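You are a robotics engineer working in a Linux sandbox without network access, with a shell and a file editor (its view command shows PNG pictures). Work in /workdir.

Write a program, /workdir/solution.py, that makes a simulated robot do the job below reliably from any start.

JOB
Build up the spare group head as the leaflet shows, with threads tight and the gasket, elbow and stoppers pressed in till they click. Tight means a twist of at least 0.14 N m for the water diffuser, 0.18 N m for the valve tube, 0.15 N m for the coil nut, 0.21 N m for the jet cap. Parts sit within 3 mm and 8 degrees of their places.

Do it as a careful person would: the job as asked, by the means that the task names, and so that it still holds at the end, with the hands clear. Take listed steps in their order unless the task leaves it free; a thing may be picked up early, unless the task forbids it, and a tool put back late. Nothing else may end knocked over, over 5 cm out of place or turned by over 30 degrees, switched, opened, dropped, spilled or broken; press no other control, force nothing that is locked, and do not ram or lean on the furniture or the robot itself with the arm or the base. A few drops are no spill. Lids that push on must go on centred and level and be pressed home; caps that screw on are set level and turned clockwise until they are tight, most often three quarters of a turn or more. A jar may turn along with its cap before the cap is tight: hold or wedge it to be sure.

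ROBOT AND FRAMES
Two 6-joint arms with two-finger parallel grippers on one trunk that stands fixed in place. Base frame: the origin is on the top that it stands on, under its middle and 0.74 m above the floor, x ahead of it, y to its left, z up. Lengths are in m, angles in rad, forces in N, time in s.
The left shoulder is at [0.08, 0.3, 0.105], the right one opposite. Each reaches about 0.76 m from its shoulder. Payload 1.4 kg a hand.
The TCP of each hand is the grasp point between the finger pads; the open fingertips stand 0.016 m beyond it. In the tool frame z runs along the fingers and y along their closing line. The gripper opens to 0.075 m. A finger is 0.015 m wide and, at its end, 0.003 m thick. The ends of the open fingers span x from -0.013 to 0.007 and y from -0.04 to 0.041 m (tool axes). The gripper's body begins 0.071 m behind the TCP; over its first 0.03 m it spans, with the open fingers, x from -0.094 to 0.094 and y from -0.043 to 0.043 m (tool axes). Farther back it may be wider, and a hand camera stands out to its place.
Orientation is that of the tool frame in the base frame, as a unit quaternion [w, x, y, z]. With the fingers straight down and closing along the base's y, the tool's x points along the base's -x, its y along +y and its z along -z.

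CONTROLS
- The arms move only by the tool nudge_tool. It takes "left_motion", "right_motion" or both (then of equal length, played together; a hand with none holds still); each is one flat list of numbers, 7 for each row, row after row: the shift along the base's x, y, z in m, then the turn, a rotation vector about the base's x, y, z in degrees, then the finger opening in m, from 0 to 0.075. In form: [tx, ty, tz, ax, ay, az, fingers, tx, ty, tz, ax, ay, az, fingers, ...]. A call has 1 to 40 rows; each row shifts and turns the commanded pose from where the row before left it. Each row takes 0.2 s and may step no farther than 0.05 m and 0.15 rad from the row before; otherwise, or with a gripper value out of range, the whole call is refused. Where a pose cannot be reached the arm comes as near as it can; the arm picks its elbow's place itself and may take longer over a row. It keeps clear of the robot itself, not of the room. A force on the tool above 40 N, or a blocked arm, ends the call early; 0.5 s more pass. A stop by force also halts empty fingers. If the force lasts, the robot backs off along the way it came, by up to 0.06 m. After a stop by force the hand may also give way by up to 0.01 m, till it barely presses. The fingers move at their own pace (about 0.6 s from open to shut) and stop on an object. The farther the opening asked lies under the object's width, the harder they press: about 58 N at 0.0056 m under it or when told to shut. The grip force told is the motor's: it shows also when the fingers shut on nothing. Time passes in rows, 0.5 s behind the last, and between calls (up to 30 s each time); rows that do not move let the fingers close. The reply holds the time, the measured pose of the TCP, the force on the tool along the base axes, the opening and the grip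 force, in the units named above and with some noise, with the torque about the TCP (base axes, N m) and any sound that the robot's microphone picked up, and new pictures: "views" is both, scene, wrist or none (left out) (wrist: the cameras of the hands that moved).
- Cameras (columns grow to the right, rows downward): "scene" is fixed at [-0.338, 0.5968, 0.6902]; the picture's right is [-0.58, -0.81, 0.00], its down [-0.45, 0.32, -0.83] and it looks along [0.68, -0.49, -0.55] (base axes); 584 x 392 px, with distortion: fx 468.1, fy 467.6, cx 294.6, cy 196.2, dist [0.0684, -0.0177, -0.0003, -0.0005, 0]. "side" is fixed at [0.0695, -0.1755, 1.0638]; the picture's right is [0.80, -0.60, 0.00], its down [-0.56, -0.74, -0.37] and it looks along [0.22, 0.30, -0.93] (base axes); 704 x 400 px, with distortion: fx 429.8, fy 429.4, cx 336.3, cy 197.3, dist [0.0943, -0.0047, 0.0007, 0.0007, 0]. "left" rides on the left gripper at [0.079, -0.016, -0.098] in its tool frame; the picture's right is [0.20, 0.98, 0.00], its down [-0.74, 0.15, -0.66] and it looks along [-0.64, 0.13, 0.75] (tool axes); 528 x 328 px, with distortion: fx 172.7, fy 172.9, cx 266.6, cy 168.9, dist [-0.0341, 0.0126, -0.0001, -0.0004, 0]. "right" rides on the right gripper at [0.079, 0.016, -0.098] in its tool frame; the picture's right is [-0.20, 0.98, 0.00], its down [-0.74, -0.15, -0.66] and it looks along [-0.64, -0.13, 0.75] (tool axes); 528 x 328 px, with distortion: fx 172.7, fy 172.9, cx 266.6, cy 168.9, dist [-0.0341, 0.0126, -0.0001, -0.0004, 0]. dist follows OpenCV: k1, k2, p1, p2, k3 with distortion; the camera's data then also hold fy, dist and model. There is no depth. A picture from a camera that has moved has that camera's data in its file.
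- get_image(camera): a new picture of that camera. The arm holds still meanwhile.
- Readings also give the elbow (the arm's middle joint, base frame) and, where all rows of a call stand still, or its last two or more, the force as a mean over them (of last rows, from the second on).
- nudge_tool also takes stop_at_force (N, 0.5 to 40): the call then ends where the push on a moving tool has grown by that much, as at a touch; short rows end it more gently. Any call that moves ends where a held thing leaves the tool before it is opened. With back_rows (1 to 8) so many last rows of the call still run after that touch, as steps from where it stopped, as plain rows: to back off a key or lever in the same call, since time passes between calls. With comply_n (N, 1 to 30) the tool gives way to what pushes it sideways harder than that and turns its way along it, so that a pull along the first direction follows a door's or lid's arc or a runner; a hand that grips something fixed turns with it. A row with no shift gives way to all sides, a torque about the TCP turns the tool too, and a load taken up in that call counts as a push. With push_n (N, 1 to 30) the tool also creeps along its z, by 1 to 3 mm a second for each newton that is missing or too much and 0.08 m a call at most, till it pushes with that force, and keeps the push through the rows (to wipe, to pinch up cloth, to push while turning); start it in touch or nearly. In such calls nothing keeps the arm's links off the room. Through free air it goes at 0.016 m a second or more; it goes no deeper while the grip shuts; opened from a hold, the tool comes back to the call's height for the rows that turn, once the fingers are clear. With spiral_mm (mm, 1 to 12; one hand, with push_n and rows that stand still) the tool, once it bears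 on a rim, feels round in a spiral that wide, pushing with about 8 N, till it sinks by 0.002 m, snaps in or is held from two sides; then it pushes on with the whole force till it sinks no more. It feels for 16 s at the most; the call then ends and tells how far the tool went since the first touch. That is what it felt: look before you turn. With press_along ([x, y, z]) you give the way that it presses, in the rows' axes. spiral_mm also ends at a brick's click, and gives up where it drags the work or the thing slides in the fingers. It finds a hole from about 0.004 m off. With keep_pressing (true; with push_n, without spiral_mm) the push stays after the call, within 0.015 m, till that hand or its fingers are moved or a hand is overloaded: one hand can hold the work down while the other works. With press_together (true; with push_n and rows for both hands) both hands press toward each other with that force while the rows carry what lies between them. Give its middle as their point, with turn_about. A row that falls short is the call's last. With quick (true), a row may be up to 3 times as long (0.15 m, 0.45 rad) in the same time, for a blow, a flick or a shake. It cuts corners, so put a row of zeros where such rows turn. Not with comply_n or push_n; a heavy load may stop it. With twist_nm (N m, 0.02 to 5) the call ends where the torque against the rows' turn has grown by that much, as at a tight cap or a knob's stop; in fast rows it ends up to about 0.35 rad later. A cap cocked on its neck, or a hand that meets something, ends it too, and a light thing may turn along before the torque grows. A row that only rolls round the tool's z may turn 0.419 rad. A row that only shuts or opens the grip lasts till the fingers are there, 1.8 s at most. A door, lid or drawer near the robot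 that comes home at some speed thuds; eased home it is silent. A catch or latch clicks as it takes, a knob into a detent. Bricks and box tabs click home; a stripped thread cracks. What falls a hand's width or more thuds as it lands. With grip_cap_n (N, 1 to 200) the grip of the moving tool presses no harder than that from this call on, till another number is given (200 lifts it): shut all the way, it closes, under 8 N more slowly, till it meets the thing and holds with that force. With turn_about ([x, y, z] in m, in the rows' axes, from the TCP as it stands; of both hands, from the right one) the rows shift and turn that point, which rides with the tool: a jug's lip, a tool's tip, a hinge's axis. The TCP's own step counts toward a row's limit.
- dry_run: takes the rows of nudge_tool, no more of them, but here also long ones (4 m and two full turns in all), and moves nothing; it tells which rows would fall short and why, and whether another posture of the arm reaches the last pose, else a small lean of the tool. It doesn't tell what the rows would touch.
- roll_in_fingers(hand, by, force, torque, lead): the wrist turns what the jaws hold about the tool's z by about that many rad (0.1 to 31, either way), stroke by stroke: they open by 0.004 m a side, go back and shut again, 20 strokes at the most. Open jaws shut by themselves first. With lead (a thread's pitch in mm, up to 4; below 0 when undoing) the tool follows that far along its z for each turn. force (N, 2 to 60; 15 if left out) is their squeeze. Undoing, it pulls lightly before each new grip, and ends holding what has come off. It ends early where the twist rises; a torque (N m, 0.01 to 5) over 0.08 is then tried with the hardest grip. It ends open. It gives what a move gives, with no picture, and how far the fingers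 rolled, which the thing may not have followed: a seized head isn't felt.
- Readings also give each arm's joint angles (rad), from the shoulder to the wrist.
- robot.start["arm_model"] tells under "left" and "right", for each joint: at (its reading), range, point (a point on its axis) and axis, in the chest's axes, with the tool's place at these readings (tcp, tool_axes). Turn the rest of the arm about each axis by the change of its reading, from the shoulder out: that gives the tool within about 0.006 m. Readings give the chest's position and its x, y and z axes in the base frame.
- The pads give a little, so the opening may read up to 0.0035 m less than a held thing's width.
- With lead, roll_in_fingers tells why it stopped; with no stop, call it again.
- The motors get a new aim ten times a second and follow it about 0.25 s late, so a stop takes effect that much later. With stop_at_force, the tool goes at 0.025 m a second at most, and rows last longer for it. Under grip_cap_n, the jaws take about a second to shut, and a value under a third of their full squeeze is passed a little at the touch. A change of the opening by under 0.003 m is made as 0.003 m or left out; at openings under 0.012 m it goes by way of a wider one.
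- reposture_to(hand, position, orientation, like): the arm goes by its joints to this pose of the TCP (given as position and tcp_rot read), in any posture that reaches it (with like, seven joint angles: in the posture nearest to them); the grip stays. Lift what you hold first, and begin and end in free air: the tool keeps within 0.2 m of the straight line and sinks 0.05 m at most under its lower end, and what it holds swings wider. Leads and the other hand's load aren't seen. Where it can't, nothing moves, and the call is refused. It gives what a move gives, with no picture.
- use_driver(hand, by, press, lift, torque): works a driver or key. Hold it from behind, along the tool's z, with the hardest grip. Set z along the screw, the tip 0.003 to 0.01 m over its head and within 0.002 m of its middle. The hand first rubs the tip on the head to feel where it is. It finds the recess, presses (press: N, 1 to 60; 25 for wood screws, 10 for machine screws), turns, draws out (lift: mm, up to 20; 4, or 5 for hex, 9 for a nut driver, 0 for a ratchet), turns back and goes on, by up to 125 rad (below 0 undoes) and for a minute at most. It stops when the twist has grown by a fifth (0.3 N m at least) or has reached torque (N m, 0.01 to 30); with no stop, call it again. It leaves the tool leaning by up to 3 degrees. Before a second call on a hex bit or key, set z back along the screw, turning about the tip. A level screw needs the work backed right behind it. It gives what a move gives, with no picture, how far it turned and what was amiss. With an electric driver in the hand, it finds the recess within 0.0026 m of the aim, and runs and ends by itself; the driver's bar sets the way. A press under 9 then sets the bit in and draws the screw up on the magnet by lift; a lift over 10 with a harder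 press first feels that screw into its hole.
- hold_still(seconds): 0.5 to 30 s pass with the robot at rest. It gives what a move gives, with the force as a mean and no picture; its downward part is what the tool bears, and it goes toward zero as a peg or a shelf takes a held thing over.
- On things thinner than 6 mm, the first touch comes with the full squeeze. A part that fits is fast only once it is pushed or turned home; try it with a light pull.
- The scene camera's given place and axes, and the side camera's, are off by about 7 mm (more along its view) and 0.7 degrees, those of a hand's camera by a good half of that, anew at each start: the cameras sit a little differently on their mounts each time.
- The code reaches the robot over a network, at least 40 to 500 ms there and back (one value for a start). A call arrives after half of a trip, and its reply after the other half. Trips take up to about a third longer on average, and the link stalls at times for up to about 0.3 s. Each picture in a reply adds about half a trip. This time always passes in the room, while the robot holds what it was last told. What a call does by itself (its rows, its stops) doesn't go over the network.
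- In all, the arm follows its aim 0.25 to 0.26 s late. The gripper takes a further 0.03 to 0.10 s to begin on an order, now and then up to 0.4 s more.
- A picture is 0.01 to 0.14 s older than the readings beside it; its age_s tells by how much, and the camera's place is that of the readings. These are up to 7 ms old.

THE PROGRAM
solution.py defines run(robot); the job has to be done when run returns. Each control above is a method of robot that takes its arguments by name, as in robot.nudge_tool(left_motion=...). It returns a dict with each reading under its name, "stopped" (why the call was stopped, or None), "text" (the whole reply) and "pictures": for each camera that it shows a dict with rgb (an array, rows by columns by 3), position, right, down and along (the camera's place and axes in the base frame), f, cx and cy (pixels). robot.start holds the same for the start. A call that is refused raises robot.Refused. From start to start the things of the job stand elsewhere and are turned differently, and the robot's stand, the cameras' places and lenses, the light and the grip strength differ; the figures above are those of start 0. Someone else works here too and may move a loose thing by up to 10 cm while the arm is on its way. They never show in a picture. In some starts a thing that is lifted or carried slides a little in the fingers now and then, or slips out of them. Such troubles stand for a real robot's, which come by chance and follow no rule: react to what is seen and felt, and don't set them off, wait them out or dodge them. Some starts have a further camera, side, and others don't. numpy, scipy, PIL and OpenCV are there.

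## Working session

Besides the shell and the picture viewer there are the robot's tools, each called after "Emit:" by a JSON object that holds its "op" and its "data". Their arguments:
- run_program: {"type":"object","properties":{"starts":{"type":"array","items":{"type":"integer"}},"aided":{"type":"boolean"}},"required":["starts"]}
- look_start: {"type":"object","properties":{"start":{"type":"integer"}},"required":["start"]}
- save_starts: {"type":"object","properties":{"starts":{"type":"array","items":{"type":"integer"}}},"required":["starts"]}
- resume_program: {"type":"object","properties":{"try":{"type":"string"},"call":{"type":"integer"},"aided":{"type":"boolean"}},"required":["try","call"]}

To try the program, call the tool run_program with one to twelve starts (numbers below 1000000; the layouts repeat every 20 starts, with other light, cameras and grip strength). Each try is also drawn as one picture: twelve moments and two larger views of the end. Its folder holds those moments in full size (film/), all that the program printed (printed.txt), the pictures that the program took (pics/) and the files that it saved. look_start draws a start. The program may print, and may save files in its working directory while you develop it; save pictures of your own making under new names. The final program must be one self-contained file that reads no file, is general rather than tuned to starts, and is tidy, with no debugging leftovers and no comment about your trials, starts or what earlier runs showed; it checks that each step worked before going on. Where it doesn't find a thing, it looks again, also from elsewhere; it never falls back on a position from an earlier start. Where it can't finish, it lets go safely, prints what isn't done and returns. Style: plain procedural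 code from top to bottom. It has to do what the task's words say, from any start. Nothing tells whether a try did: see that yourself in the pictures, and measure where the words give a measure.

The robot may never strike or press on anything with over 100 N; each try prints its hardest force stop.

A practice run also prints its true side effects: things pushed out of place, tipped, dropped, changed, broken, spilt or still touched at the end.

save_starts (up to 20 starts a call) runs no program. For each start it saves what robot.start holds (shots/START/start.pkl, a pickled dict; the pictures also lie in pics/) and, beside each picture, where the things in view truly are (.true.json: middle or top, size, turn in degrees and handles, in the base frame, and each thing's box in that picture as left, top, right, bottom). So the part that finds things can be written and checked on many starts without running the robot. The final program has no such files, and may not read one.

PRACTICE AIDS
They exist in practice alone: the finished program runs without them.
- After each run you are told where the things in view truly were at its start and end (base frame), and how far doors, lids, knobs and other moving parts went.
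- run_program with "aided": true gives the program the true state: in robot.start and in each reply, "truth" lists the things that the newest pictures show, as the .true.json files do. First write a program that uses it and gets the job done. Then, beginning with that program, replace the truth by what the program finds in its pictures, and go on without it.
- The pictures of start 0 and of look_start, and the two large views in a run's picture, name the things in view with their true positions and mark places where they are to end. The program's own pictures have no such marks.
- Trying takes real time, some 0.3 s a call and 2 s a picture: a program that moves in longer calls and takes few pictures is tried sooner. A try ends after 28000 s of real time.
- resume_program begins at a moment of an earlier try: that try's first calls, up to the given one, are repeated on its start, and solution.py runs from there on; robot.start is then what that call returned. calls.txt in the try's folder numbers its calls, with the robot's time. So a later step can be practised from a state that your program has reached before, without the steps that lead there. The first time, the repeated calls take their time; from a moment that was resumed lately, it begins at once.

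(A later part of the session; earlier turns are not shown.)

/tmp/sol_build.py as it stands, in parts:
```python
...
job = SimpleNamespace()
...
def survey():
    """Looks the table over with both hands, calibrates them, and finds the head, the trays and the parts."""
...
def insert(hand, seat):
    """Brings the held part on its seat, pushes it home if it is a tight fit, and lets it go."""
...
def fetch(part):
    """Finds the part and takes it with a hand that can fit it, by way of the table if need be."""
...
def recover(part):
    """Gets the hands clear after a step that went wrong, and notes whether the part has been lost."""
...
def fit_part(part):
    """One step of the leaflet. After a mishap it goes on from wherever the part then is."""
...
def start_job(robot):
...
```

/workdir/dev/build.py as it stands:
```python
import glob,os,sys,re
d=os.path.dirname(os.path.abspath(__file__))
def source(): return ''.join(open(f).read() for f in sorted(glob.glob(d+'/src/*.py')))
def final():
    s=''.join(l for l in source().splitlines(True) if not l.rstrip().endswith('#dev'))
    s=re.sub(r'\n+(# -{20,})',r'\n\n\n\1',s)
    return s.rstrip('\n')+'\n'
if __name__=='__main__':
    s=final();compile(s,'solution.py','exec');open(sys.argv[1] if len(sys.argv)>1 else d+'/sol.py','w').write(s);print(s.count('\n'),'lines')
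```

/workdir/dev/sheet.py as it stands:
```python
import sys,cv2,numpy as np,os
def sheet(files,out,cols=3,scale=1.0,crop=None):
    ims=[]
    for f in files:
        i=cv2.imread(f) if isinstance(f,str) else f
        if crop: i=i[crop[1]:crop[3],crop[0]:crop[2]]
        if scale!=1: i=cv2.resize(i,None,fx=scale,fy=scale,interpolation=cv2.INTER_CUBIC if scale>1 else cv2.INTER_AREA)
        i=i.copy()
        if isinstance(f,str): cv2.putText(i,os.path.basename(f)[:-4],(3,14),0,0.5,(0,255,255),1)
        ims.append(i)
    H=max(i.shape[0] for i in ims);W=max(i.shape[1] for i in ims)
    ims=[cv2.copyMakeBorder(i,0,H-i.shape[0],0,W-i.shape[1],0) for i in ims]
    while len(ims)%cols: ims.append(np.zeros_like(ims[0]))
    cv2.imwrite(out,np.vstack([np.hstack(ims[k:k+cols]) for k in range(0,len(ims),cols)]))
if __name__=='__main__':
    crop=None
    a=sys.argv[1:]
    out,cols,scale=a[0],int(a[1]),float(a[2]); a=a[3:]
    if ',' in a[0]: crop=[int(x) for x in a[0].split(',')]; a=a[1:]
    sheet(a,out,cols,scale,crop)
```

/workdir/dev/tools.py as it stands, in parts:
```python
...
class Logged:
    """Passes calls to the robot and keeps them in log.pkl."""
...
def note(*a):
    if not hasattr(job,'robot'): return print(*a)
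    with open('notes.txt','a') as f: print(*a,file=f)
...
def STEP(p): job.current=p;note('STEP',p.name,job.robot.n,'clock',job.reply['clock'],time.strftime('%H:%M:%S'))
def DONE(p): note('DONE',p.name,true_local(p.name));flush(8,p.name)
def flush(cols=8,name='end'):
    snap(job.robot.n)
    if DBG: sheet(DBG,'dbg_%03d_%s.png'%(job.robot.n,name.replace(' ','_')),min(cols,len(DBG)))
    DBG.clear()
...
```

View /tmp/m.png

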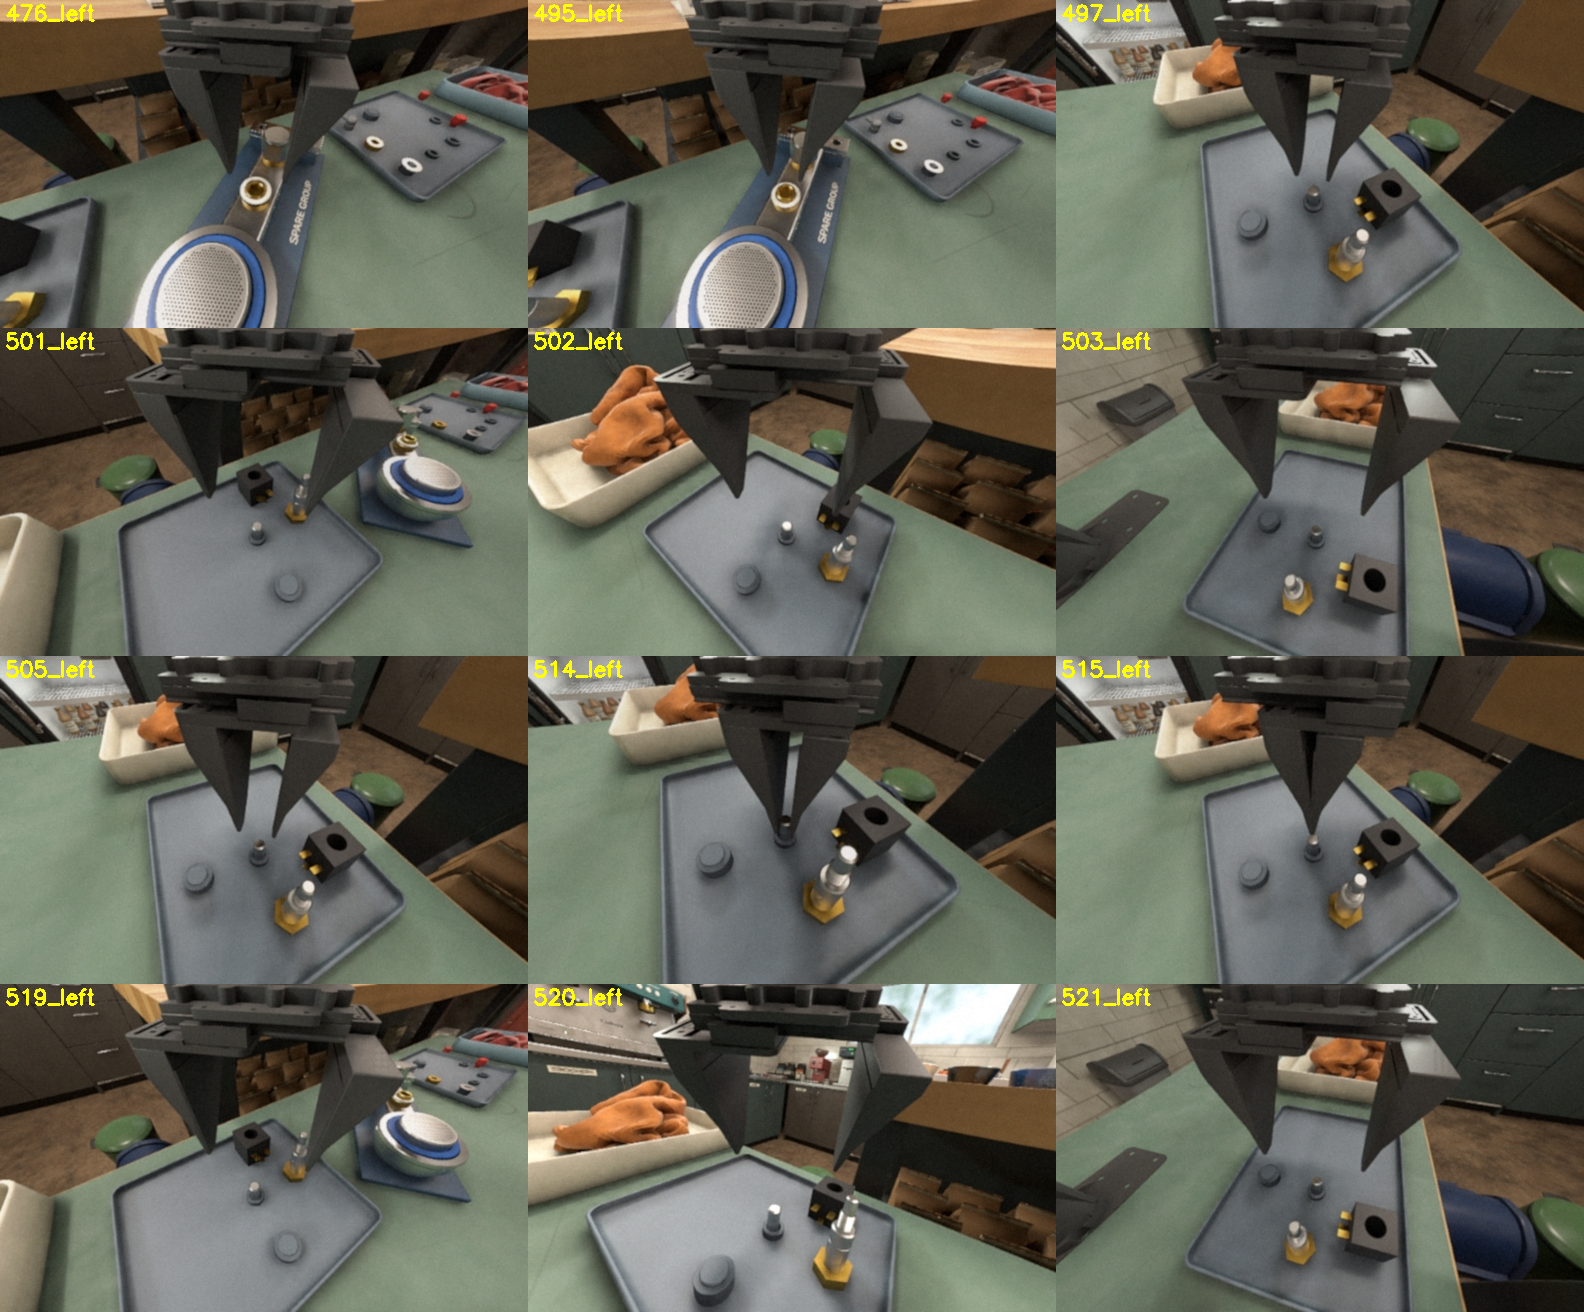

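View /tmp/ends.png

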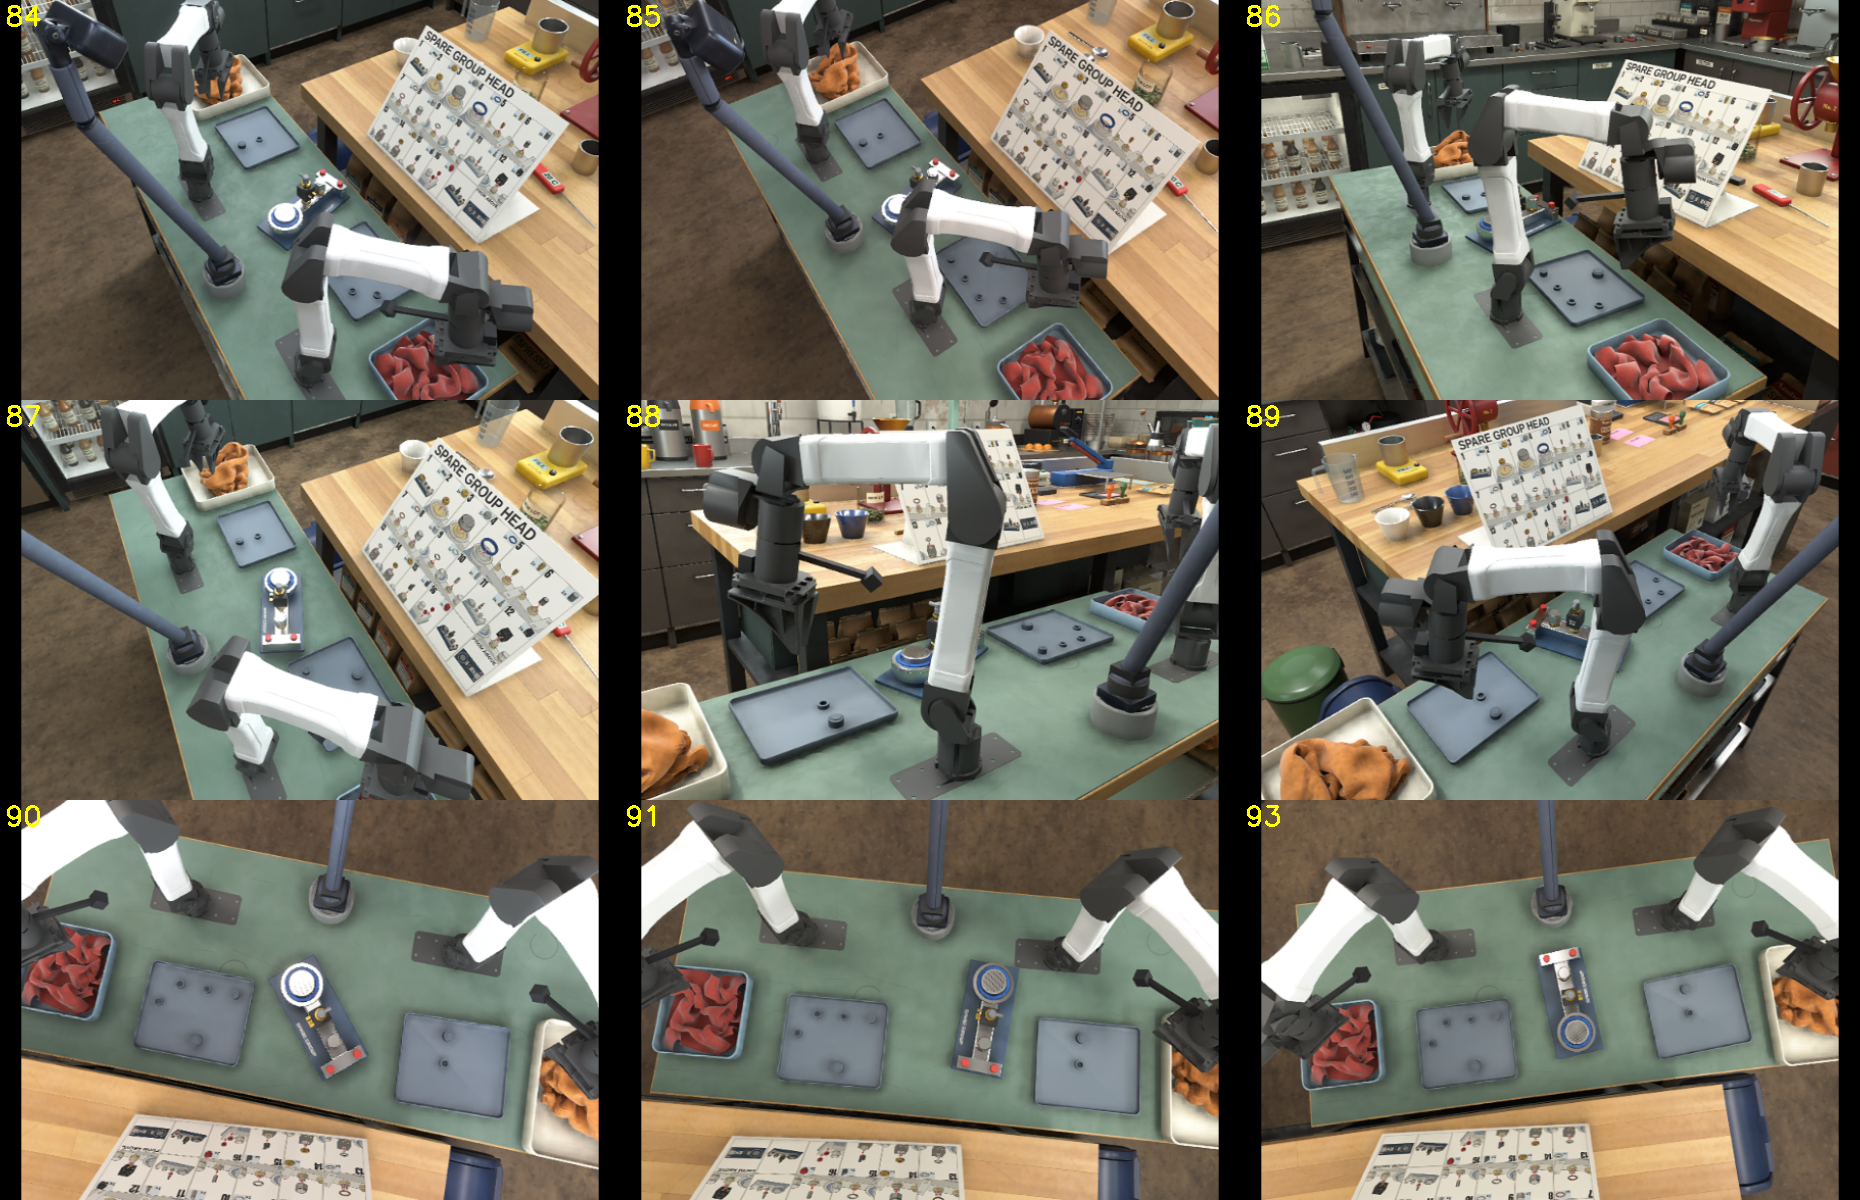

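```bash
cd /workdir; cat dev/src/d_pictures.py
```

```text
# ---------------------------------------------------------------- pictures

def new_view(hand, reply):
    picture = reply["pictures"][hand.name]
    view = SimpleNamespace(
        hand=hand, pose=read_pose(hand), angles=read_angles(hand), width=opening(hand),
        focal=np.array([picture["f"], picture["fy"]]), centre=np.array([picture["cx"], picture["cy"]]),
        lens=np.array(picture["dist"]), image=(255 * (picture["rgb"] / 255) ** 0.7).astype("f4"), blockers=[])
    view.grain = grain_of(view.image)
    aim_view(view)
    return view


def place_view(view):
    view.mount = view.hand.camera @ twist(job.state[view.hand.mount])
    view.tool = true_pose(view.hand, view.pose, view.angles)
    view.camera = view.tool @ view.mount


def aim_view(view):
    """Places the picture's camera by the present calibration, and finds the gripper and the table in it."""
    place_view(view)
    mask = np.zeros(view.image.shape[:2], "u1")
    hulls = [np.add(hull, [0, view.width / 2, 0]) * [1, side, 1] for hull in FINGER_HULLS for side in (1, -1)]
    for hull in hulls + [GRIPPER_HULL]:
        corners = pixels(view, moved(inv(view.mount), hull))
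        cv2.fillConvexPoly(mask, cv2.convexHull(np.round(corners).astype("i4")), 1)
    mask[:2], mask[-2:], mask[:, :2], mask[:, -2:] = 1, 1, 1, 1
    view.free = cv2.dilate(mask, np.ones((3, 3), "u1")) == 0
    if view.hand.tint is not None:
        tint = chroma(cv2.GaussianBlur(view.image, (0, 0), 0.7)) - view.hand.tint
        view.table = (150 * np.clip(1.2 - norm(tint, axis=2) / 0.17, 0, 1)).astype("f4")


def look(hand, *goals, rest=2, **options):
    return new_view(hand, move(hand, *goals, rest=rest, views="wrist", **options))


def grain_of(image):
    """A map of the picture's edges: the direction doubled as a complex number, the size up to one."""
    smooth = cv2.GaussianBlur(image, (0, 0), 0.6)
    across, down = (cv2.Scharr(smooth, cv2.CV_32F, k, 1 - k, scale=1 / 32) for k in (1, 0))
    energy = (across ** 2 + down ** 2).sum(2)
    floor = 9 + 3 * np.median(energy)
    return ((across + 1j * down) ** 2).sum(2) / (cv2.dilate(energy, np.ones((3, 3))) + floor)


def pixels(view, points):
    """Where points, given in the camera's frame, show in the picture."""
    depth = np.maximum(points[..., 2], 1e-3 + 0.2 * np.hypot(points[..., 0], points[..., 1]))
    x, y = points[..., 0] / depth, points[..., 1] / depth
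    square = np.minimum(x * x + y * y, 6)
    k1, k2, p1, p2, k3 = view.lens
    gain = 1 + square * (k1 + square * (k2 + square * k3))
    bent = np.stack([x * gain + 2 * p1 * x * y + p2 * (square + 2 * x * x),
                     y * gain + p1 * (square + 2 * y * y) + 2 * p2 * x * y], -1)
    return np.clip(bent * view.focal + view.centre, -3000, 3000)


def project(view, points):
    return pixels(view, moved(inv(view.camera), points))


def sample(image, spots, how=cv2.INTER_LINEAR):
    flat = np.asarray(spots, "f4").reshape(-1, 2)
    rows = np.resize(flat, (len(flat) // 1024 + 1, 1024, 2))
    found = cv2.remap(image, rows, None, how, borderMode=cv2.BORDER_REPLICATE)
    return found.reshape(-1, *image.shape[2:])[:len(flat)].reshape(*spots.shape[:-1], *image.shape[2:])


def nearest(image, spots):
    index = np.clip(spots + 0.5, 0, np.array(image.shape[1::-1]) - 1).astype(int)
    return image[index[..., 1], index[..., 0]]


def outline(view, shape, pose, spacing=2):
    """The shape's edges that the camera can see, as points and directions in the shape's frame."""
    eye = (inv(pose) @ view.camera)[:3, 3]
    step = max(0.8, spacing * norm(eye) / view.focal[0])
    edges = np.vstack([piece for solid in shape for piece in solid_edges(solid, eye, step)])
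    edges = edges[~hidden(shape, eye, edges[:, :3])]
    return edges[visible(view, moved(pose, edges[:, :3]), shape)]


def visible(view, points, own=None):
    """Which of the points none of the picture's blockers hides, apart from their own shape."""
    flat = points.reshape(-1, 3)
    clear = np.ones(len(flat), bool)
    for shape, pose in view.blockers:
        if shape is not own:
            clear &= ~hidden(shape, (inv(pose) @ view.camera)[:3, 3], moved(inv(pose), flat), 1)
    return clear.reshape(points.shape[:-1])


def trace(view, edges, into_camera):
    """The edge points' pixels and their normals in the picture."""
    points = edges[:, :3] @ np.swapaxes(into_camera[..., :3, :3], -1, -2) + into_camera[..., None, :3, 3]
    spots = pixels(view, points)
    along = pixels(view, points + 0.2 * edges[:, 3:] @ np.swapaxes(into_camera[..., :3, :3], -1, -2)) - spots
    along /= norm(along, axis=-1, keepdims=True) + 1e-9
    return points, spots, along[..., ::-1] * [-1, 1]


def agreement(view, edges, into_camera, free):
    """For each pose, how well the picture's edges agree with these, summed, and how many are in view."""
    _, spots, normals = trace(view, edges, into_camera)
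    seen = nearest(free, spots)
    grain = sample(view.grain.view("f4").reshape(*free.shape, 2), spots)
    doubled = normals[..., 0] ** 2 - normals[..., 1] ** 2, 2 * normals[..., 0] * normals[..., 1]
    return (seen * (grain[..., 0] * doubled[0] + grain[..., 1] * doubled[1])).sum(-1), seen.sum(-1)


def silhouette(view, shape, pose):
    """Where the shape's first solid borders on the table, as the camera sees it: points on the table."""
    eye, solid = (inv(pose) @ view.camera)[:3, 3], shape[0]
    top = eye[:2] + (solid.corners - eye[:2]) * eye[2] / (eye[2] - solid.high)
    foot = solid.corners - np.sign(solid.corners) * (TAPER if shape is TRAY else 0)
    hull = cv2.convexHull(np.vstack([top, foot]).astype("f4"))[:, 0]
    step = 3 * norm(eye) / view.focal[0]
    edges = np.vstack([line([*a, 0], [*b, 0], step) for a, b in zip(np.roll(hull, 1, 0), hull) if norm(a - b) > 2])
    return edges[~hidden(shape[1:], eye, edges[:, :3], 2) & visible(view, moved(pose, edges[:, :3]))]


def edge_equations(view, image, edges, into_camera, reach, free):
    """Normal equations for a twist of the shape that lays its edges on the nearest ones in the image, and the
    number of edge points that found one. In an image of one channel only edges that rise outward count."""
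    points, spots, normals = trace(view, edges, into_camera)
    seen = nearest(free, spots)
    edges, points, spots, normals = edges[seen], points[seen], spots[seen], normals[seen]
    if len(edges) < 3:
        return np.zeros((6, 6)), np.zeros(6), 0, 0
    offsets = np.arange(-reach - 1, reach + 1.1, 0.5)
    across = spots[:, None] + normals[:, None] * offsets[:, None]
    profile = sum(sample(image, across + k * normals[:, None, ::-1] * [-1, 1], cv2.INTER_CUBIC)
                  for k in (-0.7, 0, 0.7)) / 3
    slope = profile[:, 2:] - profile[:, :-2]
    slope = norm(slope, axis=2) if image.ndim == 3 else np.maximum(slope, 0)
    before, here, after, offsets = slope[:, :-2], slope[:, 1:-1], slope[:, 2:], offsets[2:-2]
    merit = (here > before) * (here >= after) * np.minimum(here, 60) ** 0.5 * np.exp(-(offsets / reach) ** 2)
    best = np.arange(len(edges)), merit.argmax(1)
    bend = np.minimum(before[best] - 2 * here[best] + after[best], -1e-6)
    miss = offsets[best[1]] + np.clip(0.25 * (before[best] - after[best]) / bend, -0.5, 0.5)
    weight = (merit[best] > 0) * np.clip((here[best] - 3) / 20, 0, 1) / (1 + (4 * miss / reach) ** 2) / 0.7 ** 2
    pull = np.stack([((pixels(view, points + 0.1 * axis) - spots) * normals).sum(1) / 0.1
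                     for axis in into_camera[:3, :3].T], 1)
    slopes = np.c_[pull, np.cross(edges[:, :3], pull)]
    return slopes.T @ (slopes * weight[:, None]), slopes.T @ (weight * miss), weight.sum() * 0.7 ** 2, len(edges)


def by_edges(view, shape, pose, reach):
    return edge_equations(view, view.image, outline(view, shape, pose), inv(view.camera) @ pose, reach, view.free)


def by_colour(view, shape, pose, reach):
    return edge_equations(view, view.table, silhouette(view, shape, pose), inv(view.camera) @ pose, reach, view.free)


def fit(views, shape, guess, doubt, reaches=(3, 2, 2, 1.5, 1.5), start=None, method=by_edges):
    """Lays a shape on the pictures. Returns its pose, the covariance and how well the edges agree."""
    pose, belief = guess if start is None else start, inv(doubt)
    for reach in reaches:
        square, pull = belief.copy(), -belief @ untwist(inv(guess) @ pose)
        for view in views:
            more = method(view, shape, pose, reach)
            square, pull = square + more[0], pull + more[1]
        pose = pose @ twist(np.linalg.solve(square, pull))
    if method is by_edges:
        total, count = np.ravel(scores(views, shape, pose, [pose]))
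    else:
        total, count = more[2:]
    return SimpleNamespace(pose=pose, doubt=inv(square), total=total, count=count, match=total / (count + 10))


def scores(views, shape, typical, poses, spacing=2):
    """The agreement and the count of edge points for many poses that look much like the typical one."""
    total, count = np.zeros(len(poses)), np.zeros(len(poses))
    for view in views:
        edges = outline(view, shape, typical, spacing)
        for first in range(0, len(poses) * (len(edges) > 0), 500):
            more = agreement(view, edges, inv(view.camera) @ np.array(poses[first:first + 500]), view.free)
            total[first:first + 500] += more[0]
            count[first:first + 500] += more[1]
    return total, count


def seek(views, shape, guess, xs, ys, yaws=(0,), zs=(0,), spacing=2):
    """The best of a grid of poses around the guess."""
    poses = [guess @ at(*offset) for offset in grid(xs, ys, zs, yaws)]
    total, count = scores(views, shape, guess, poses, spacing)
    return poses[np.argmax(total / np.sqrt(count + 10))]


def span(half, step):
    return step * np.arange(-round(half / step), round(half / step) + 1)


# ---------------------------------------------------------------- calibration

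BODIES = {"head": slice(32, 35), "left tray": slice(35, 38), "right tray": slice(38, 41)}
JITTER = spread(0.6, 0.6, 0.6, 0.27, 0.27, 0.22)


def start_calibration():
    arm = np.r_[np.radians([1, 1, 1, 1.5, 1.5, 2]), 1.5, 1.5, 2.5, 3, 2.7, 2.7, 4.5, np.radians([0.3] * 3)]
    job.state, job.doubt = np.zeros(41), np.diag(np.r_[arm, arm, np.ones(9)] ** 2)
    drift = arm * np.r_[[0.03] * 10, np.zeros(6)]
    job.drift = np.diag(np.r_[drift, drift, [0.1, 0.1, 0.0005] * 3] ** 2)


def body_pose(body):
    x, y, yaw = job.state[BODIES[body]]
    return at(x, y, 0, np.degrees(yaw))


def put_body(body, pose, sigma, angle):
    """Sets a body's place afresh, with this doubt in mm and degrees."""
    rows = BODIES[body]
    job.state[rows] = *pose[:2, 3], np.radians(yaw_of(pose))
    job.doubt[rows], job.doubt[:, rows] = 0, 0
    job.doubt[rows, rows] = np.diag([sigma, sigma, np.radians(angle)]) ** 2


def learn(slopes, prior, change, posterior):
    """Takes a fitted twist, whose prior was that of the state plus noise, into the state."""
    gain = job.doubt @ slopes.T @ inv(prior)
    job.state = job.state + gain @ change
    job.doubt = job.doubt - gain @ (prior - posterior) @ gain.T


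def finger_edges(hand, width):
    pieces = []
    for side in (1, -1):
        for start, end in FINGER_EDGES[:2 if side == -hand.side and width < 70 else 3]:
            edges = line(np.add(start, [0, width / 2, 0]), np.add(end, [0, width / 2, 0]), 2.5)
            pieces.append(edges * [1, side, 1, 1, side, 1])
    return np.vstack(pieces)


def calibrate_mount(hand, views):
    """Finds where the camera sits on the gripper, from the outline of the fingers."""
    everywhere = np.ones_like(views[0].free)
    mounts = np.array([hand.camera @ at(*offset) for offset in grid(span(9, 1), span(9, 1), span(14, 2))])
    merit = sum(agreement(view, finger_edges(hand, view.width)[::3], inv(mounts), everywhere)[0] for view in views)
    mount, belief = mounts[merit.argmax()], inv(spread(2.7, 2.7, 4.5, 0.3, 0.3, 0.3))
    for reach in (3, 2, 2, 1.5, 1.5, 1.5):
        square, pull, across = belief.copy(), -belief @ untwist(inv(hand.camera) @ mount), -carry_twist(mount)
        for view in views:
            more = edge_equations(view, view.image, finger_edges(hand, view.width), inv(mount), reach, everywhere)
            square += across.T @ more[0] @ across * 2 / len(views)
            pull += across.T @ more[1] * 2 / len(views)
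        mount = mount @ twist(np.linalg.solve(square, pull))
    job.state[hand.mount] = untwist(inv(hand.camera) @ mount)
    job.doubt[hand.mount, hand.mount] = inv(square) + spread(0.2, 0.2, 0.3, 0.02, 0.02, 0.02)


def body_doubt(view, body):
    """How the body's pose, as it appears in the picture, depends on the state, and its covariance besides."""
    hand, into = view.hand, inv(body_pose(body))
    slopes = np.zeros((6, len(job.state)))
    joints = chain(hand, view.angles + job.state[hand.errors][:6])[1]
    slopes[:, hand.errors] = -carry_twist(into) @ np.c_[joints, np.eye(6, 3), np.r_[view.tool[:3, 2], 0, 0, 0]]
    slopes[:, hand.mount] = -carry_twist(into @ view.camera)
    slopes[:2, BODIES[body]], slopes[5, BODIES[body]] = into[:2, :3] * [1, 1, 0], [0, 0, 1]
    noise = carry_twist(into @ view.tool)
    return slopes, noise @ JITTER @ noise.T


def locate(view, body):
    """Fits a body in one picture, near where it is believed to be."""
    place_view(view)
    slopes, noise = body_doubt(view, body)
    believed, prior = body_pose(body), slopes @ job.doubt @ slopes.T + 2 * noise
    found = fit([view], body_shape(body), believed, prior, (8, 5, 3, 2), method=by_colour)
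    if body == "head":
        shifted = seek([view], built(), believed, span(8, 2), span(8, 2), span(1, 1), span(4, 2), 4)
        fits = [fit([view], built(), believed, prior, start=start) for start in (believed, found.pose, shifted)]
        found = max(fits, key=lambda one: one.total)
    found.slopes, found.prior, found.change = slopes, prior, untwist(inv(believed) @ found.pose)
    OBSERVED(view, body, found, found.change, found.change @ inv(prior) @ found.change)  #dev
    if found.change @ inv(prior) @ found.change > 100:
        found.match = 0
    return found


def observe(view, body, found=None):
    """Learns from a body in one picture. Returns the shift from where things near it are believed to be to where this
    camera sees them, or None if the body is not there."""
    found = found or locate(view, body)
    if found.match < 0.2:
        return None
    seen = inv(view.camera) @ found.pose
    learn(found.slopes, found.prior, found.change, found.doubt)
    job.doubt = job.doubt + job.drift
    place_view(view)
    return view.camera @ seen @ inv(body_pose(body))
```

```bash
cd /workdir; cat dev/src/f_survey.py; sed -n 1,175p dev/tools.py; cat dev/sol_dev.py
```

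```text
# ---------------------------------------------------------------- finding the head and the trays

# Where the left hand looks from: x, y, z, heading, lean, opening. The right hand does the mirror image.
LOOKOUTS = [(300, 300, 140, 0, 0, 75), (270, 460, 150, 0, 0, 75), (250, 480, 150, 70, 0, 75), (245, 330, 140, 20, 0, 30),
            (300, 360, 130, -85, 0, 75), (290, 170, 130, -100, 0, 75), (270, 140, 140, 0, 0, 75),
            (230, 100, 110, -40, 25, 30), (200, 100, 130, 20, 0, 75), (290, 260, 160, 40, 15, 75)]


def chroma(colours):
    """Green against red and blue against green, whatever the brightness."""
    return np.diff(np.log(colours + 8), axis=-1)


def map_points(z, every=2):
    rows, columns = np.mgrid[:CELLS[0]:every, :CELLS[1]:every]
    return np.dstack([CORNER[0] + CELL * columns, CORNER[1] + CELL * rows, z + 0 * rows])


def glimpse(view, points, farthest=520):
    """The picture's colours at these points, and how much each counts."""
    ahead = moved(inv(view.camera), points)
    spots = pixels(view, ahead)
    distance = norm(ahead, axis=-1)
    weight = nearest(view.free, spots) * (ahead[..., 2] > 0.4 * distance) * (distance < farthest) * (250 / distance) ** 3
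    return sample(view.image, spots), weight


def learn_tint(hand, views):
    """Notes the table's colour, which is the greenest around, as this hand's camera shows it."""
    points = grid(np.arange(120, 380, 8), np.arange(-500, 500, 8), [0])
    tints = np.vstack([chroma(colours[weight > 0]) for colours, weight in (glimpse(view, points) for view in views)])
    green = tints[:, 0] - tints[:, 1]
    hand.tint = np.median(tints[green > np.percentile(green, 70)], axis=0)
    for _ in range(3):
        hand.tint = np.median(tints[norm(tints - hand.tint, axis=1) < 0.06], axis=0)


def table_and_blue(view, points):
    """Whether the points look like the table, whether like the trays and the head's plate, and their weights."""
    colours, weight = glimpse(view, points)
    tint = chroma(colours) - view.hand.tint
    return norm(tint, axis=-1) < 0.075, (tint[..., 1] > 0.11) & (tint[..., 0] > -0.17), weight


def colour_maps(views):
    total = np.zeros((3, *map_points(0).shape[:2]), "f4")
    for view in views:
        table, blue, weight = table_and_blue(view, map_points(4))
        total += weight * np.array([table, blue, 1 + 0 * weight])
    return total[:2] / (total[2] + 0.05), total[2] / (total[2] + 0.05)


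def best_rectangle(inside, around, halves, allowed):
    """The pose of the rectangle that is best filled by one map and framed by the other."""
    offsets = 2 * CELL * np.dstack(np.mgrid[-42:43, -42:43][::-1])
    best = -np.inf, None
    for yaw in range(-90, 90, 4):
        beyond = (np.abs(offsets @ at(yaw=yaw)[:2, :2]) - halves).max(2)
        kernels = [mask / mask.sum() for mask in (beyond < 0, (beyond > 0) & (beyond < 20))]
        merit = allowed * (cv2.filter2D(inside, -1, kernels[0]) + cv2.filter2D(around, -1, kernels[1]) / 2)
        cell = np.unravel_index(merit.argmax(), merit.shape)
        best = max(best, (merit[cell], at(*map_points(0)[cell], yaw)), key=lambda choice: choice[0])
    return best[1]


def body_shape(body):
    return built() if body == "head" else TRAY


def in_sight(view, body):
    """How much of the body the picture shows, weighted by how near it is."""
    corners = body_shape(body)[0].corners
    points = grid(*np.linspace(corners.min(0), corners.max(0), 9).T, [10])
    return np.minimum(glimpse(view, moved(body_pose(body), points))[1], 1).mean()


def adjust(views, bodies, method, reaches):
    """Fits the calibration and the bodies' places to all the pictures at once."""
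    belief, before = inv(job.doubt), job.state
    for reach in reaches:
        square, pull = belief.copy(), belief @ (before - job.state)
        for view in views:
            place_view(view)
            for body in bodies:
                if in_sight(view, body) > 0.05:
                    slopes, noise = body_doubt(view, body)
                    more = method(view, body_shape(body), body_pose(body), reach)
                    share = slopes.T @ inv(more[0] @ noise + np.eye(6) * max(1, reach / 2) ** 2 * 4)
                    square, pull = square + share @ more[0] @ slopes, pull + share @ more[1]
        job.state = job.state + np.linalg.solve(square, pull)
    job.doubt = inv(square)
    for view in views:
        place_view(view)


def likeness(views, body, pose, method):
    """How well a body that is put at this pose can be laid on the three pictures that show it best."""
    total = 0
    put_body(body, pose, 10, 4)
    for view in sorted(views, key=lambda view: -in_sight(view, body))[:3]:
        slopes, noise = body_doubt(view, body)
        total += fit([view], body_shape(body), pose, slopes @ job.doubt @ slopes.T + noise, (25, 20, 12, 8, 5, 3), method=method).total
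    return total


def find_bodies(views, bodies, radius):
    """Finds these bodies afresh, this far from where they were: roughly by colour, then exactly by their edges."""
    (table, blue), known = colour_maps(views)
    points, filled = map_points(0), known - table + blue / 2
    near = (points[..., 0] > 150) & (points[..., 0] < 420)
    for body, side in (("left tray", 1), ("right tray", -1), ("head", 0)):
        if body in bodies:
            allowed = near & (side * points[..., 1] > 60 if side else np.abs(points[..., 1]) < 300)
            allowed &= norm(points - body_pose(body)[:3, 3], axis=2) < radius
            rough = best_rectangle(blue if side else filled, table, body_shape(body)[0].corners.max(0), allowed)
            ways = [rough, rough @ at(yaw=90)][:1 + abs(side)]
            put_body(body, max(ways, key=lambda pose: likeness(views, body, pose, by_colour)), 15, 6)
        filled[(np.abs(moved(inv(body_pose(body)), points)[..., :2]) < TRAY[0].corners.max(0)).all(2)] = 0
    adjust(views, bodies, by_colour, (30, 25, 20, 15, 10, 7, 5, 4, 3))
    if "head" in bodies:
        near = [view for view in views if in_sight(view, "head") > 0.15]
        ways = [sum(fit([view], built(), body_pose("head") @ at(yaw=yaw), spread(2, 2, 2, 0.5, 0.5, 0.5)).total
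                    for view in near) for yaw in (0, 180)]
        job.state[BODIES["head"]][2] += np.pi * np.argmax(ways)
        adjust(near, ["head"], by_edges, (3, 2, 2))
    for view in views:
        place_view(view)


def within(body, points, grow=0):
    half = body_shape(body)[0].corners.max(0)
    return (np.abs(moved(inv(body_pose(body)), points)[..., :2]) < half + grow).all(-1)


def map_ground(views):
    """Maps the furniture: whatever else covers the table, and the bench that begins behind its far edge."""
    points, votes = map_points(0, 1), 0
    for view in views:
        table, _, weight = table_and_blue(view, points)
        votes += table * np.minimum(weight, 0.5)
    table = cv2.morphologyEx((votes > 0.3).astype("u1"), cv2.MORPH_OPEN, round_kernel(10))
    _, labels, sizes, _ = cv2.connectedComponentsWithStats(table)
    table = labels == 1 + sizes[1:, cv2.CC_STAT_AREA].argmax()
    x, y = points[..., 0], points[..., 1]
    ends = [np.median((x * table).max(1)[np.abs(y[:, 0] - middle) < 150]) for middle in (-200, 200)]
    beyond = x - np.mean(ends) - y * (ends[1] - ends[0]) / 400
    covered = ~table & (beyond < 0) & (x > 130) & ~np.any([within(body, points, 8) for body in BODIES], axis=0)
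    covered = cv2.dilate(cv2.morphologyEx(covered.astype("u1"), cv2.MORPH_OPEN, round_kernel(50)), round_kernel(10))
    inside = CELL * cv2.distanceTransform(covered, cv2.DIST_L2, 3)
    job.ground = np.maximum(covered * np.clip(38 + inside / 2, 48, 105), 400 * (beyond > 22)).astype("f4")
    job.bare = (job.ground == 0) & (beyond < 0) & (x > 40)


def steady(view):
    """Shifts the picture's camera a little, so that the bodies in it lie exactly where they are known to be."""
    belief, tool, shift = inv(2 * JITTER), view.tool, np.zeros(6)
    bodies = [body for body in BODIES if in_sight(view, body) > 0.05]
    for reach in (5, 3, 2):
        square, pull = belief.copy(), -belief @ shift
        for body in bodies:
            across = -carry_twist(inv(body_pose(body)) @ view.tool)
            more = by_colour(view, body_shape(body), body_pose(body), reach)
            square, pull = square + across.T @ more[0] @ across / 2, pull + across.T @ more[1] / 2
        shift += np.linalg.solve(square, pull)
        view.tool = tool @ twist(shift)
        view.camera = view.tool @ view.mount


def best_views(views, place, most=5):
    points = place + grid([-12, 12], [-12, 12], [12])
    weights = [(glimpse(view, points)[1] * visible(view, points)).mean() for view in views]
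    return [views[index] for index in np.argsort(weights)[::-1][:most] if weights[index] > 0.2]
import sys,os,pickle,json,glob,copy
sys.path.insert(0,'/workdir/dev')
import build
for _f in sorted(glob.glob('/workdir/dev/src/*.py')): exec(compile(open(_f).read(),_f,'exec'),globals())
from sheet import sheet
np.set_printoptions(precision=2,suppress=True,linewidth=170)
def load(fn):
    out=[];f=open(fn,'rb')
    while True:
        try: out.append(pickle.load(f))
        except EOFError: return out
def offline(start):
    start_job(SimpleNamespace(start=start));del job.robot;job.left,job.right=job.hands
def view_of(r,h):
    job.reply={**job.reply,**r};return new_view(getattr(job,h),r)
def draw(view,items,scale=3,crop=None,rot=True,label=''):
    im=np.clip(view.image[...,::-1],0,255).astype('u1');x0=y0=0
    if crop is not None:
        x0,y0,x1,y1=[int(v) for v in crop];x0,y0=int(np.clip(x0,-300,528)),int(np.clip(y0,-300,328));x1,y1=x0+int(crop[2]-crop[0]),y0+int(crop[3]-crop[1])
        im=cv2.copyMakeBorder(im,400,400,400,400,0)[y0+400:y1+400,x0+400:x1+400]
    im=cv2.resize(im,None,fx=scale,fy=scale,interpolation=cv2.INTER_CUBIC)
    for k,it in enumerate(items):
        if isinstance(it,tuple):
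            uv=project(view,moved(it[1],outline(view,it[0],it[1],2.5)[:,:3]));uv=uv[nearest(view.free,uv)]
        else: uv=it
        for u in uv:
            if np.abs(u).max()<2500: cv2.circle(im,tuple((((u-[x0,y0]+.5)*scale-.5)*16).astype(int)),12,[(255,0,255),(0,0,255),(0,255,255),(255,255,0)][k%4],-1,cv2.LINE_AA,4)
    if rot: im=cv2.rotate(im,cv2.ROTATE_180)
    if label: cv2.putText(im,label,(2,12),0,.45,(0,255,255),1)
    return im
def around(view,items,point,half=30,size=240,label=''):
    u=project(view,np.array(point,float));return draw(view,items,size/(2*half),(u[0]-half,u[1]-half,u[0]+half,u[1]+half),label=label)
class Logged:
    """Passes calls to the robot and keeps them in log.pkl."""
    def __init__(s,robot,first=0): s.r=robot;s.n=first;s.Refused=robot.Refused;s.start=robot.start;s.put('start',{},robot.start)
    def put(s,name,kw,r):
        r={**r,'pictures':{k:v for k,v in r.get('pictures',{}).items() if name!='start' or k in('left','right')}}
        with open('log.pkl','ab') as f: pickle.dump((s.n,name,kw,r),f)
    def __getattr__(s,name):
        def call(**kw):
            snap(s.n);r=getattr(s.r,name)(**kw);s.n+=1;s.put(name,kw,r)
            t=extra_text(r);job.truths=(getattr(job,'truths',[])+[r['truth']])[-1:] if r.get('truth') else getattr(job,'truths',[])
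            if t: note(f'  #{s.n} {name}:',t)
            return r
        return call
def extra_text(r): return ' | '.join(l for l in r['text'].split('\n') if not l.startswith(('clock','left_','right_','chest','left joints','right joints','truth','stops so far')))
def note(*a):
    if not hasattr(job,'robot'): return print(*a)
    with open('notes.txt','a') as f: print(*a,file=f)
def checkpoint(name):
    d={k:v for k,v in vars(job).items() if k not in('robot','views')};d['reply']={k:v for k,v in job.reply.items() if k!='pictures'}
    pickle.dump((job.robot.n,d),open(f'cp_{name}.pkl','wb'));note('CHECKPOINT',name,'call',job.robot.n)
def restore(robot,path):
    n,d=pickle.load(open('/workdir/runs/'+path,'rb'));vars(job).update(d);job.robot=Logged(robot,n);job.reply={**job.reply,**robot.start}
def truth(name,r=None):
    t=(r or job.reply).get('truth');t=t.get('things',t) if isinstance(t,dict) else t
    return [x for x in t or [] if x['name']==name]
def show(hand,tag=''):
    W=where(hand);e=untwist(read_pose(hand)@inv(hand.aim))[3:]
    note(f'#{job.robot.n}',tag,hand.name[0],W[:3,3].round(1),'lag',(read_pose(hand)[:3,3]-hand.aim[:3,3]).round(1),np.degrees(e).round(1),'F',force(hand),'M',job.reply[hand.name+'_wrist_torque'],'w',round(opening(hand),1),job.reply[hand.name+'_grasp_force'])
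def save(im,name): cv2.imwrite(name+'.png',im)
DBG=[]
def DEBUG(view,part,found,tag):
    t=truth(part.name);P=found.pose;c=moved(P,[0,0,max(s.high for s in SHAPES[part.name])/2])
    if t: t=min(t,key=lambda t:norm(1000*np.array(t['centre'])-c))
    note(f'  {tag} m{found.match:.2f} n{found.count:.0f}',*(['err',(c-1000*np.array(t['centre'])).round(1),'yaw %.0f tilt %.1f/%d'%(wrap(yaw_of(P)-t['yaw']),tilt_of(P),t['tilt'])] if t else []))
    half=max(s.radius for s in SHAPES[part.name])*1.5+18
    DBG.append(around(view,[(SHAPES[part.name],P)],c,half,260,f'{job.robot.n} {tag} {found.match:.2f}'))
def true_local(name,r=None):
    if not truth(name,r): return ''
    H=truth('spare group head',r) or [job.true_head];job.true_head=H=H[0];H=at(1000*H['centre'][0],1000*H['centre'][1],0,H['yaw'])
    return ' '.join('<%.1f %.1f z%d-%d y%d t%d>'%(*moved(inv(H),1000*np.array(t['centre']))[:2],*np.round(1000*np.array(t['foot_top_z'])),round(wrap(t['yaw']-yaw_of(H))),t['tilt']) for t in truth(name,r))
def true_parts(things):
    out=[]
    for t in things:
        if t['name'] in SHAPES:
            P=at(1000*t['centre'][0],1000*t['centre'][1],1000*t['foot_top_z'][0],t['yaw'])
            P=P@at(y={'solenoid coil':5,'drain elbow':-6.5}.get(t['name'],0));out.append(SimpleNamespace(name=t['name'],pose=P))
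    return out
def part_named(name,k=0): return [p for p in job.parts if p.name==name][k]

def snap(n):
    d={k:v for k,v in vars(job).items() if k not in('robot','views','heights','ground','bare','truths')};d['reply']={k:v for k,v in job.reply.items() if k!='pictures'}
    with open('snaps.pkl','ab') as f: pickle.dump((n,d),f)
    if hasattr(job,'bare') and not os.path.exists('ground.pkl'): pickle.dump((job.ground,job.bare),open('ground.pkl','wb'))
def survey_log(k):
    """Start, views and true things of a logged survey."""
    log=load((glob.glob('/workdir/runs/03[12]_start%d/log.pkl'%k))[0]);start=log[0][3];offline(start);views=[];T={}
    for n,nm,kw,r in log:
        job.reply={**job.reply,**r}
        for h in('left','right'):
            if h in r['pictures']: views.append(new_view(getattr(job,h),r))
        t=r.get('truth') or [];t=t.get('things',t) if isinstance(t,dict) else t
        for x in t: T[x['name'],tuple(np.round(x['centre'],2))]=x
    return views,list(T.values())
def VERBOSE(*a): pass
def true_head(T):
    H=[t for t in T if t['name']=='spare group head'][0];return at(1000*H['centre'][0],1000*H['centre'][1],0,H['yaw'])
def calibrated(k):
    views,T=survey_log(k);job.state,job.doubt,job.left.tint,job.right.tint=pickle.load(open(f'/tmp/cal/{k}.pkl','rb'))
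    for v in views: aim_view(v)
    return views,T
def local_truth(views,T):
    """True parts, moved into the estimated world by a shift per tray that fits best."""
    parts=true_parts(T);G=body_pose('head')@inv(true_head(T))
    for side in(1,-1):
        own=[p for p in parts if side*(p.pose[1,3]-body_pose('head')[1,3])>0];sh=grid(span(20,1.5),span(20,1.5));tot=0
        for p in own:
            p.pose=G@p.pose
            if p.name in('water diffuser','valve seal','blue gasket','coil nut','coil washer','copper ring'):
                tot=tot+scores(best_views(views,p.pose[:3,3]),SHAPES[p.name],p.pose,[at(*s)@p.pose for s in sh],4)[0]
        for p in own: p.pose=at(*sh[tot.argmax()])@p.pose
    return parts

def FOUND(part,found):
    if hasattr(job,'robot'): note('  found',part.name,middle_of(part).round(),'tilt %.0f merit %.2f'%(tilt_of(part.pose),found.merit))
def OBSERVED(view,body,found,change,chi):
    note('   obs',body,'m%.2f n%d'%(found.match,found.count),np.r_[change[:3],np.degrees(change[3:])].round(1),'chi %.0f'%chi)
import time,traceback
def STEP(p): job.current=p;note('STEP',p.name,job.robot.n,'clock',job.reply['clock'],time.strftime('%H:%M:%S'))
def DONE(p): note('DONE',p.name,true_local(p.name));flush(8,p.name)
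def flush(cols=8,name='end'):
    snap(job.robot.n)
    if DBG: sheet(DBG,'dbg_%03d_%s.png'%(job.robot.n,name.replace(' ','_')),min(cols,len(DBG)))
    DBG.clear()
def my_start(): return int(os.getcwd().split('start')[-1])
def dev_run(robot):
    try: run(Logged(robot))
    except Exception: note('FAILED',traceback.format_exc()[-1200:]);raise
    finally: flush();note('END',job.robot.n,job.reply['clock'],[p.name for p in job.parts])
def resume(robot,run,n):
    """State just before call n+1 of that run (e.g. '034_start3')."""
    run='/workdir/runs/'+run;d=dict(load(run+'/snaps.pkl'))[n];vars(job).update(d)
    job.ground,job.bare=pickle.load(open(run+'/ground.pkl','rb'));job.left,job.right=job.hands
    for p in job.parts: p.how=min([h for h in LEAFLET if h.name==p.name],key=lambda h:abs(h.seat[1,3]-p.how.seat[1,3]))
    for p in job.parts: p.askew=getattr(p,'askew',False);p.misses=getattr(p,'misses',0);p.rivals=getattr(p,'rivals',[]);p.step=p.how
    for s in job.added: s.frame=getattr(s,'frame',None)
    for h in job.hands: h.balked=getattr(h,"balked",[]);h.limits[2]=ELBOW_RANGE
    for h in job.hands: h.aim,h.width=vars(h).pop('last_aim',h.aim),vars(h).pop('last_width',h.width)
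    if robot: job.robot=Logged(robot,n);job.reply={**job.reply,**robot.start}
def dev_resume(robot,run,n,count=99):
    resume(robot,run,n)
    try:
        for p in list(job.parts)[:count]: STEP(p);fit_part(p);DONE(p)
        finish()
    except Exception: note('FAILED',traceback.format_exc()[-1200:])
    finally: flush();note('END',job.robot.n,job.reply['clock'],[p.name for p in job.parts])
_LOGS={}
def view_at(run,n,hand=None):
    """The picture of call n with the job's state just after it."""
    d='/workdir/runs/'+run
    if run not in _LOGS: _LOGS.clear();_LOGS[run]=({e[0]:e[3] for e in load(d+'/log.pkl')},dict(load(d+'/snaps.pkl')))
    log,snaps=_LOGS[run];vars(job).update(snaps[n]);job.left,job.right=job.hands;job.reply={**job.reply,**log[n]}
    for s in job.added: s.frame=getattr(s,'frame',None)
    return new_view(getattr(job,hand or list(log[n]['pictures'])[0]),log[n])
def surveyed(k):
    """The survey's views and job state of layout k, as t29 left them."""
    views,T=survey_log(k);d=pickle.load(open(f'/tmp/cal/j{k}.pkl','rb'));hands=job.hands
    for h,g in zip(hands,d['hands']): h.tint=g.tint
    for key in('state','doubt','ground','bare'): setattr(job,key,d[key])
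    for p,q in zip(job.parts,d['parts']): p.pose=q.pose
    for v in views: aim_view(v)
    return prepare(views),T
def run_survey(run):
    """The survey's prepared views of that run, with the job's state just after the survey."""
    log=load('/workdir/runs/'+run+'/log.pkl');n=int([l for l in open('/workdir/runs/'+run+'/notes.txt') if l.startswith('STEP')][0].split()[3])
    resume(None,run,n);views=[];T={}
    for k,nm,kw,r in log[:n+1]:
        job.reply={**job.reply,**r};views+=[new_view(getattr(job,h),r) for h in('left','right') if h in r['pictures']]
        t=r.get('truth') or [];t=t.get('things',t) if isinstance(t,dict) else t
        for x in t: T[x['name'],tuple(np.round(x['centre'],2))]=x
    return prepare(views),list(T.values())
def strip(rows,fn='/tmp/z.png',size=240): cv2.imwrite(fn,np.vstack([np.hstack([cv2.resize(i,(size,size)) for i in r]+[np.zeros((size,size,3),'u1')]*(max(map(len,rows))-len(r))) for r in rows]))
import sys; sys.path.insert(0,'/workdir/dev')
import tools
def run(robot): tools.dev_run(robot)
```

```bash
cd /workdir; cat > solution.py <<'E'
import sys; sys.path.insert(0,'/workdir/dev')
import tools
from tools import *
def run(robot):
    r=Logged(robot); start_job(r)
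    try:
        survey()
        for p in list(job.parts)[:8]: STEP(p);fit_part(p);DONE(p)
        p=job.parts[0];STEP(p)
        for attempt in range(3):
            try:
                if attempt: recover(p)
                hand,seat=fetch(p);break
            except Trouble as t:
                note('TROUBLE',job.robot.n,t)
                if 'nowhere' in str(t): break
    except Exception: note('FAILED',traceback.format_exc()[-1200:])
    finally: flush();note('END',job.robot.n)
E
```

```text
(no output)
```

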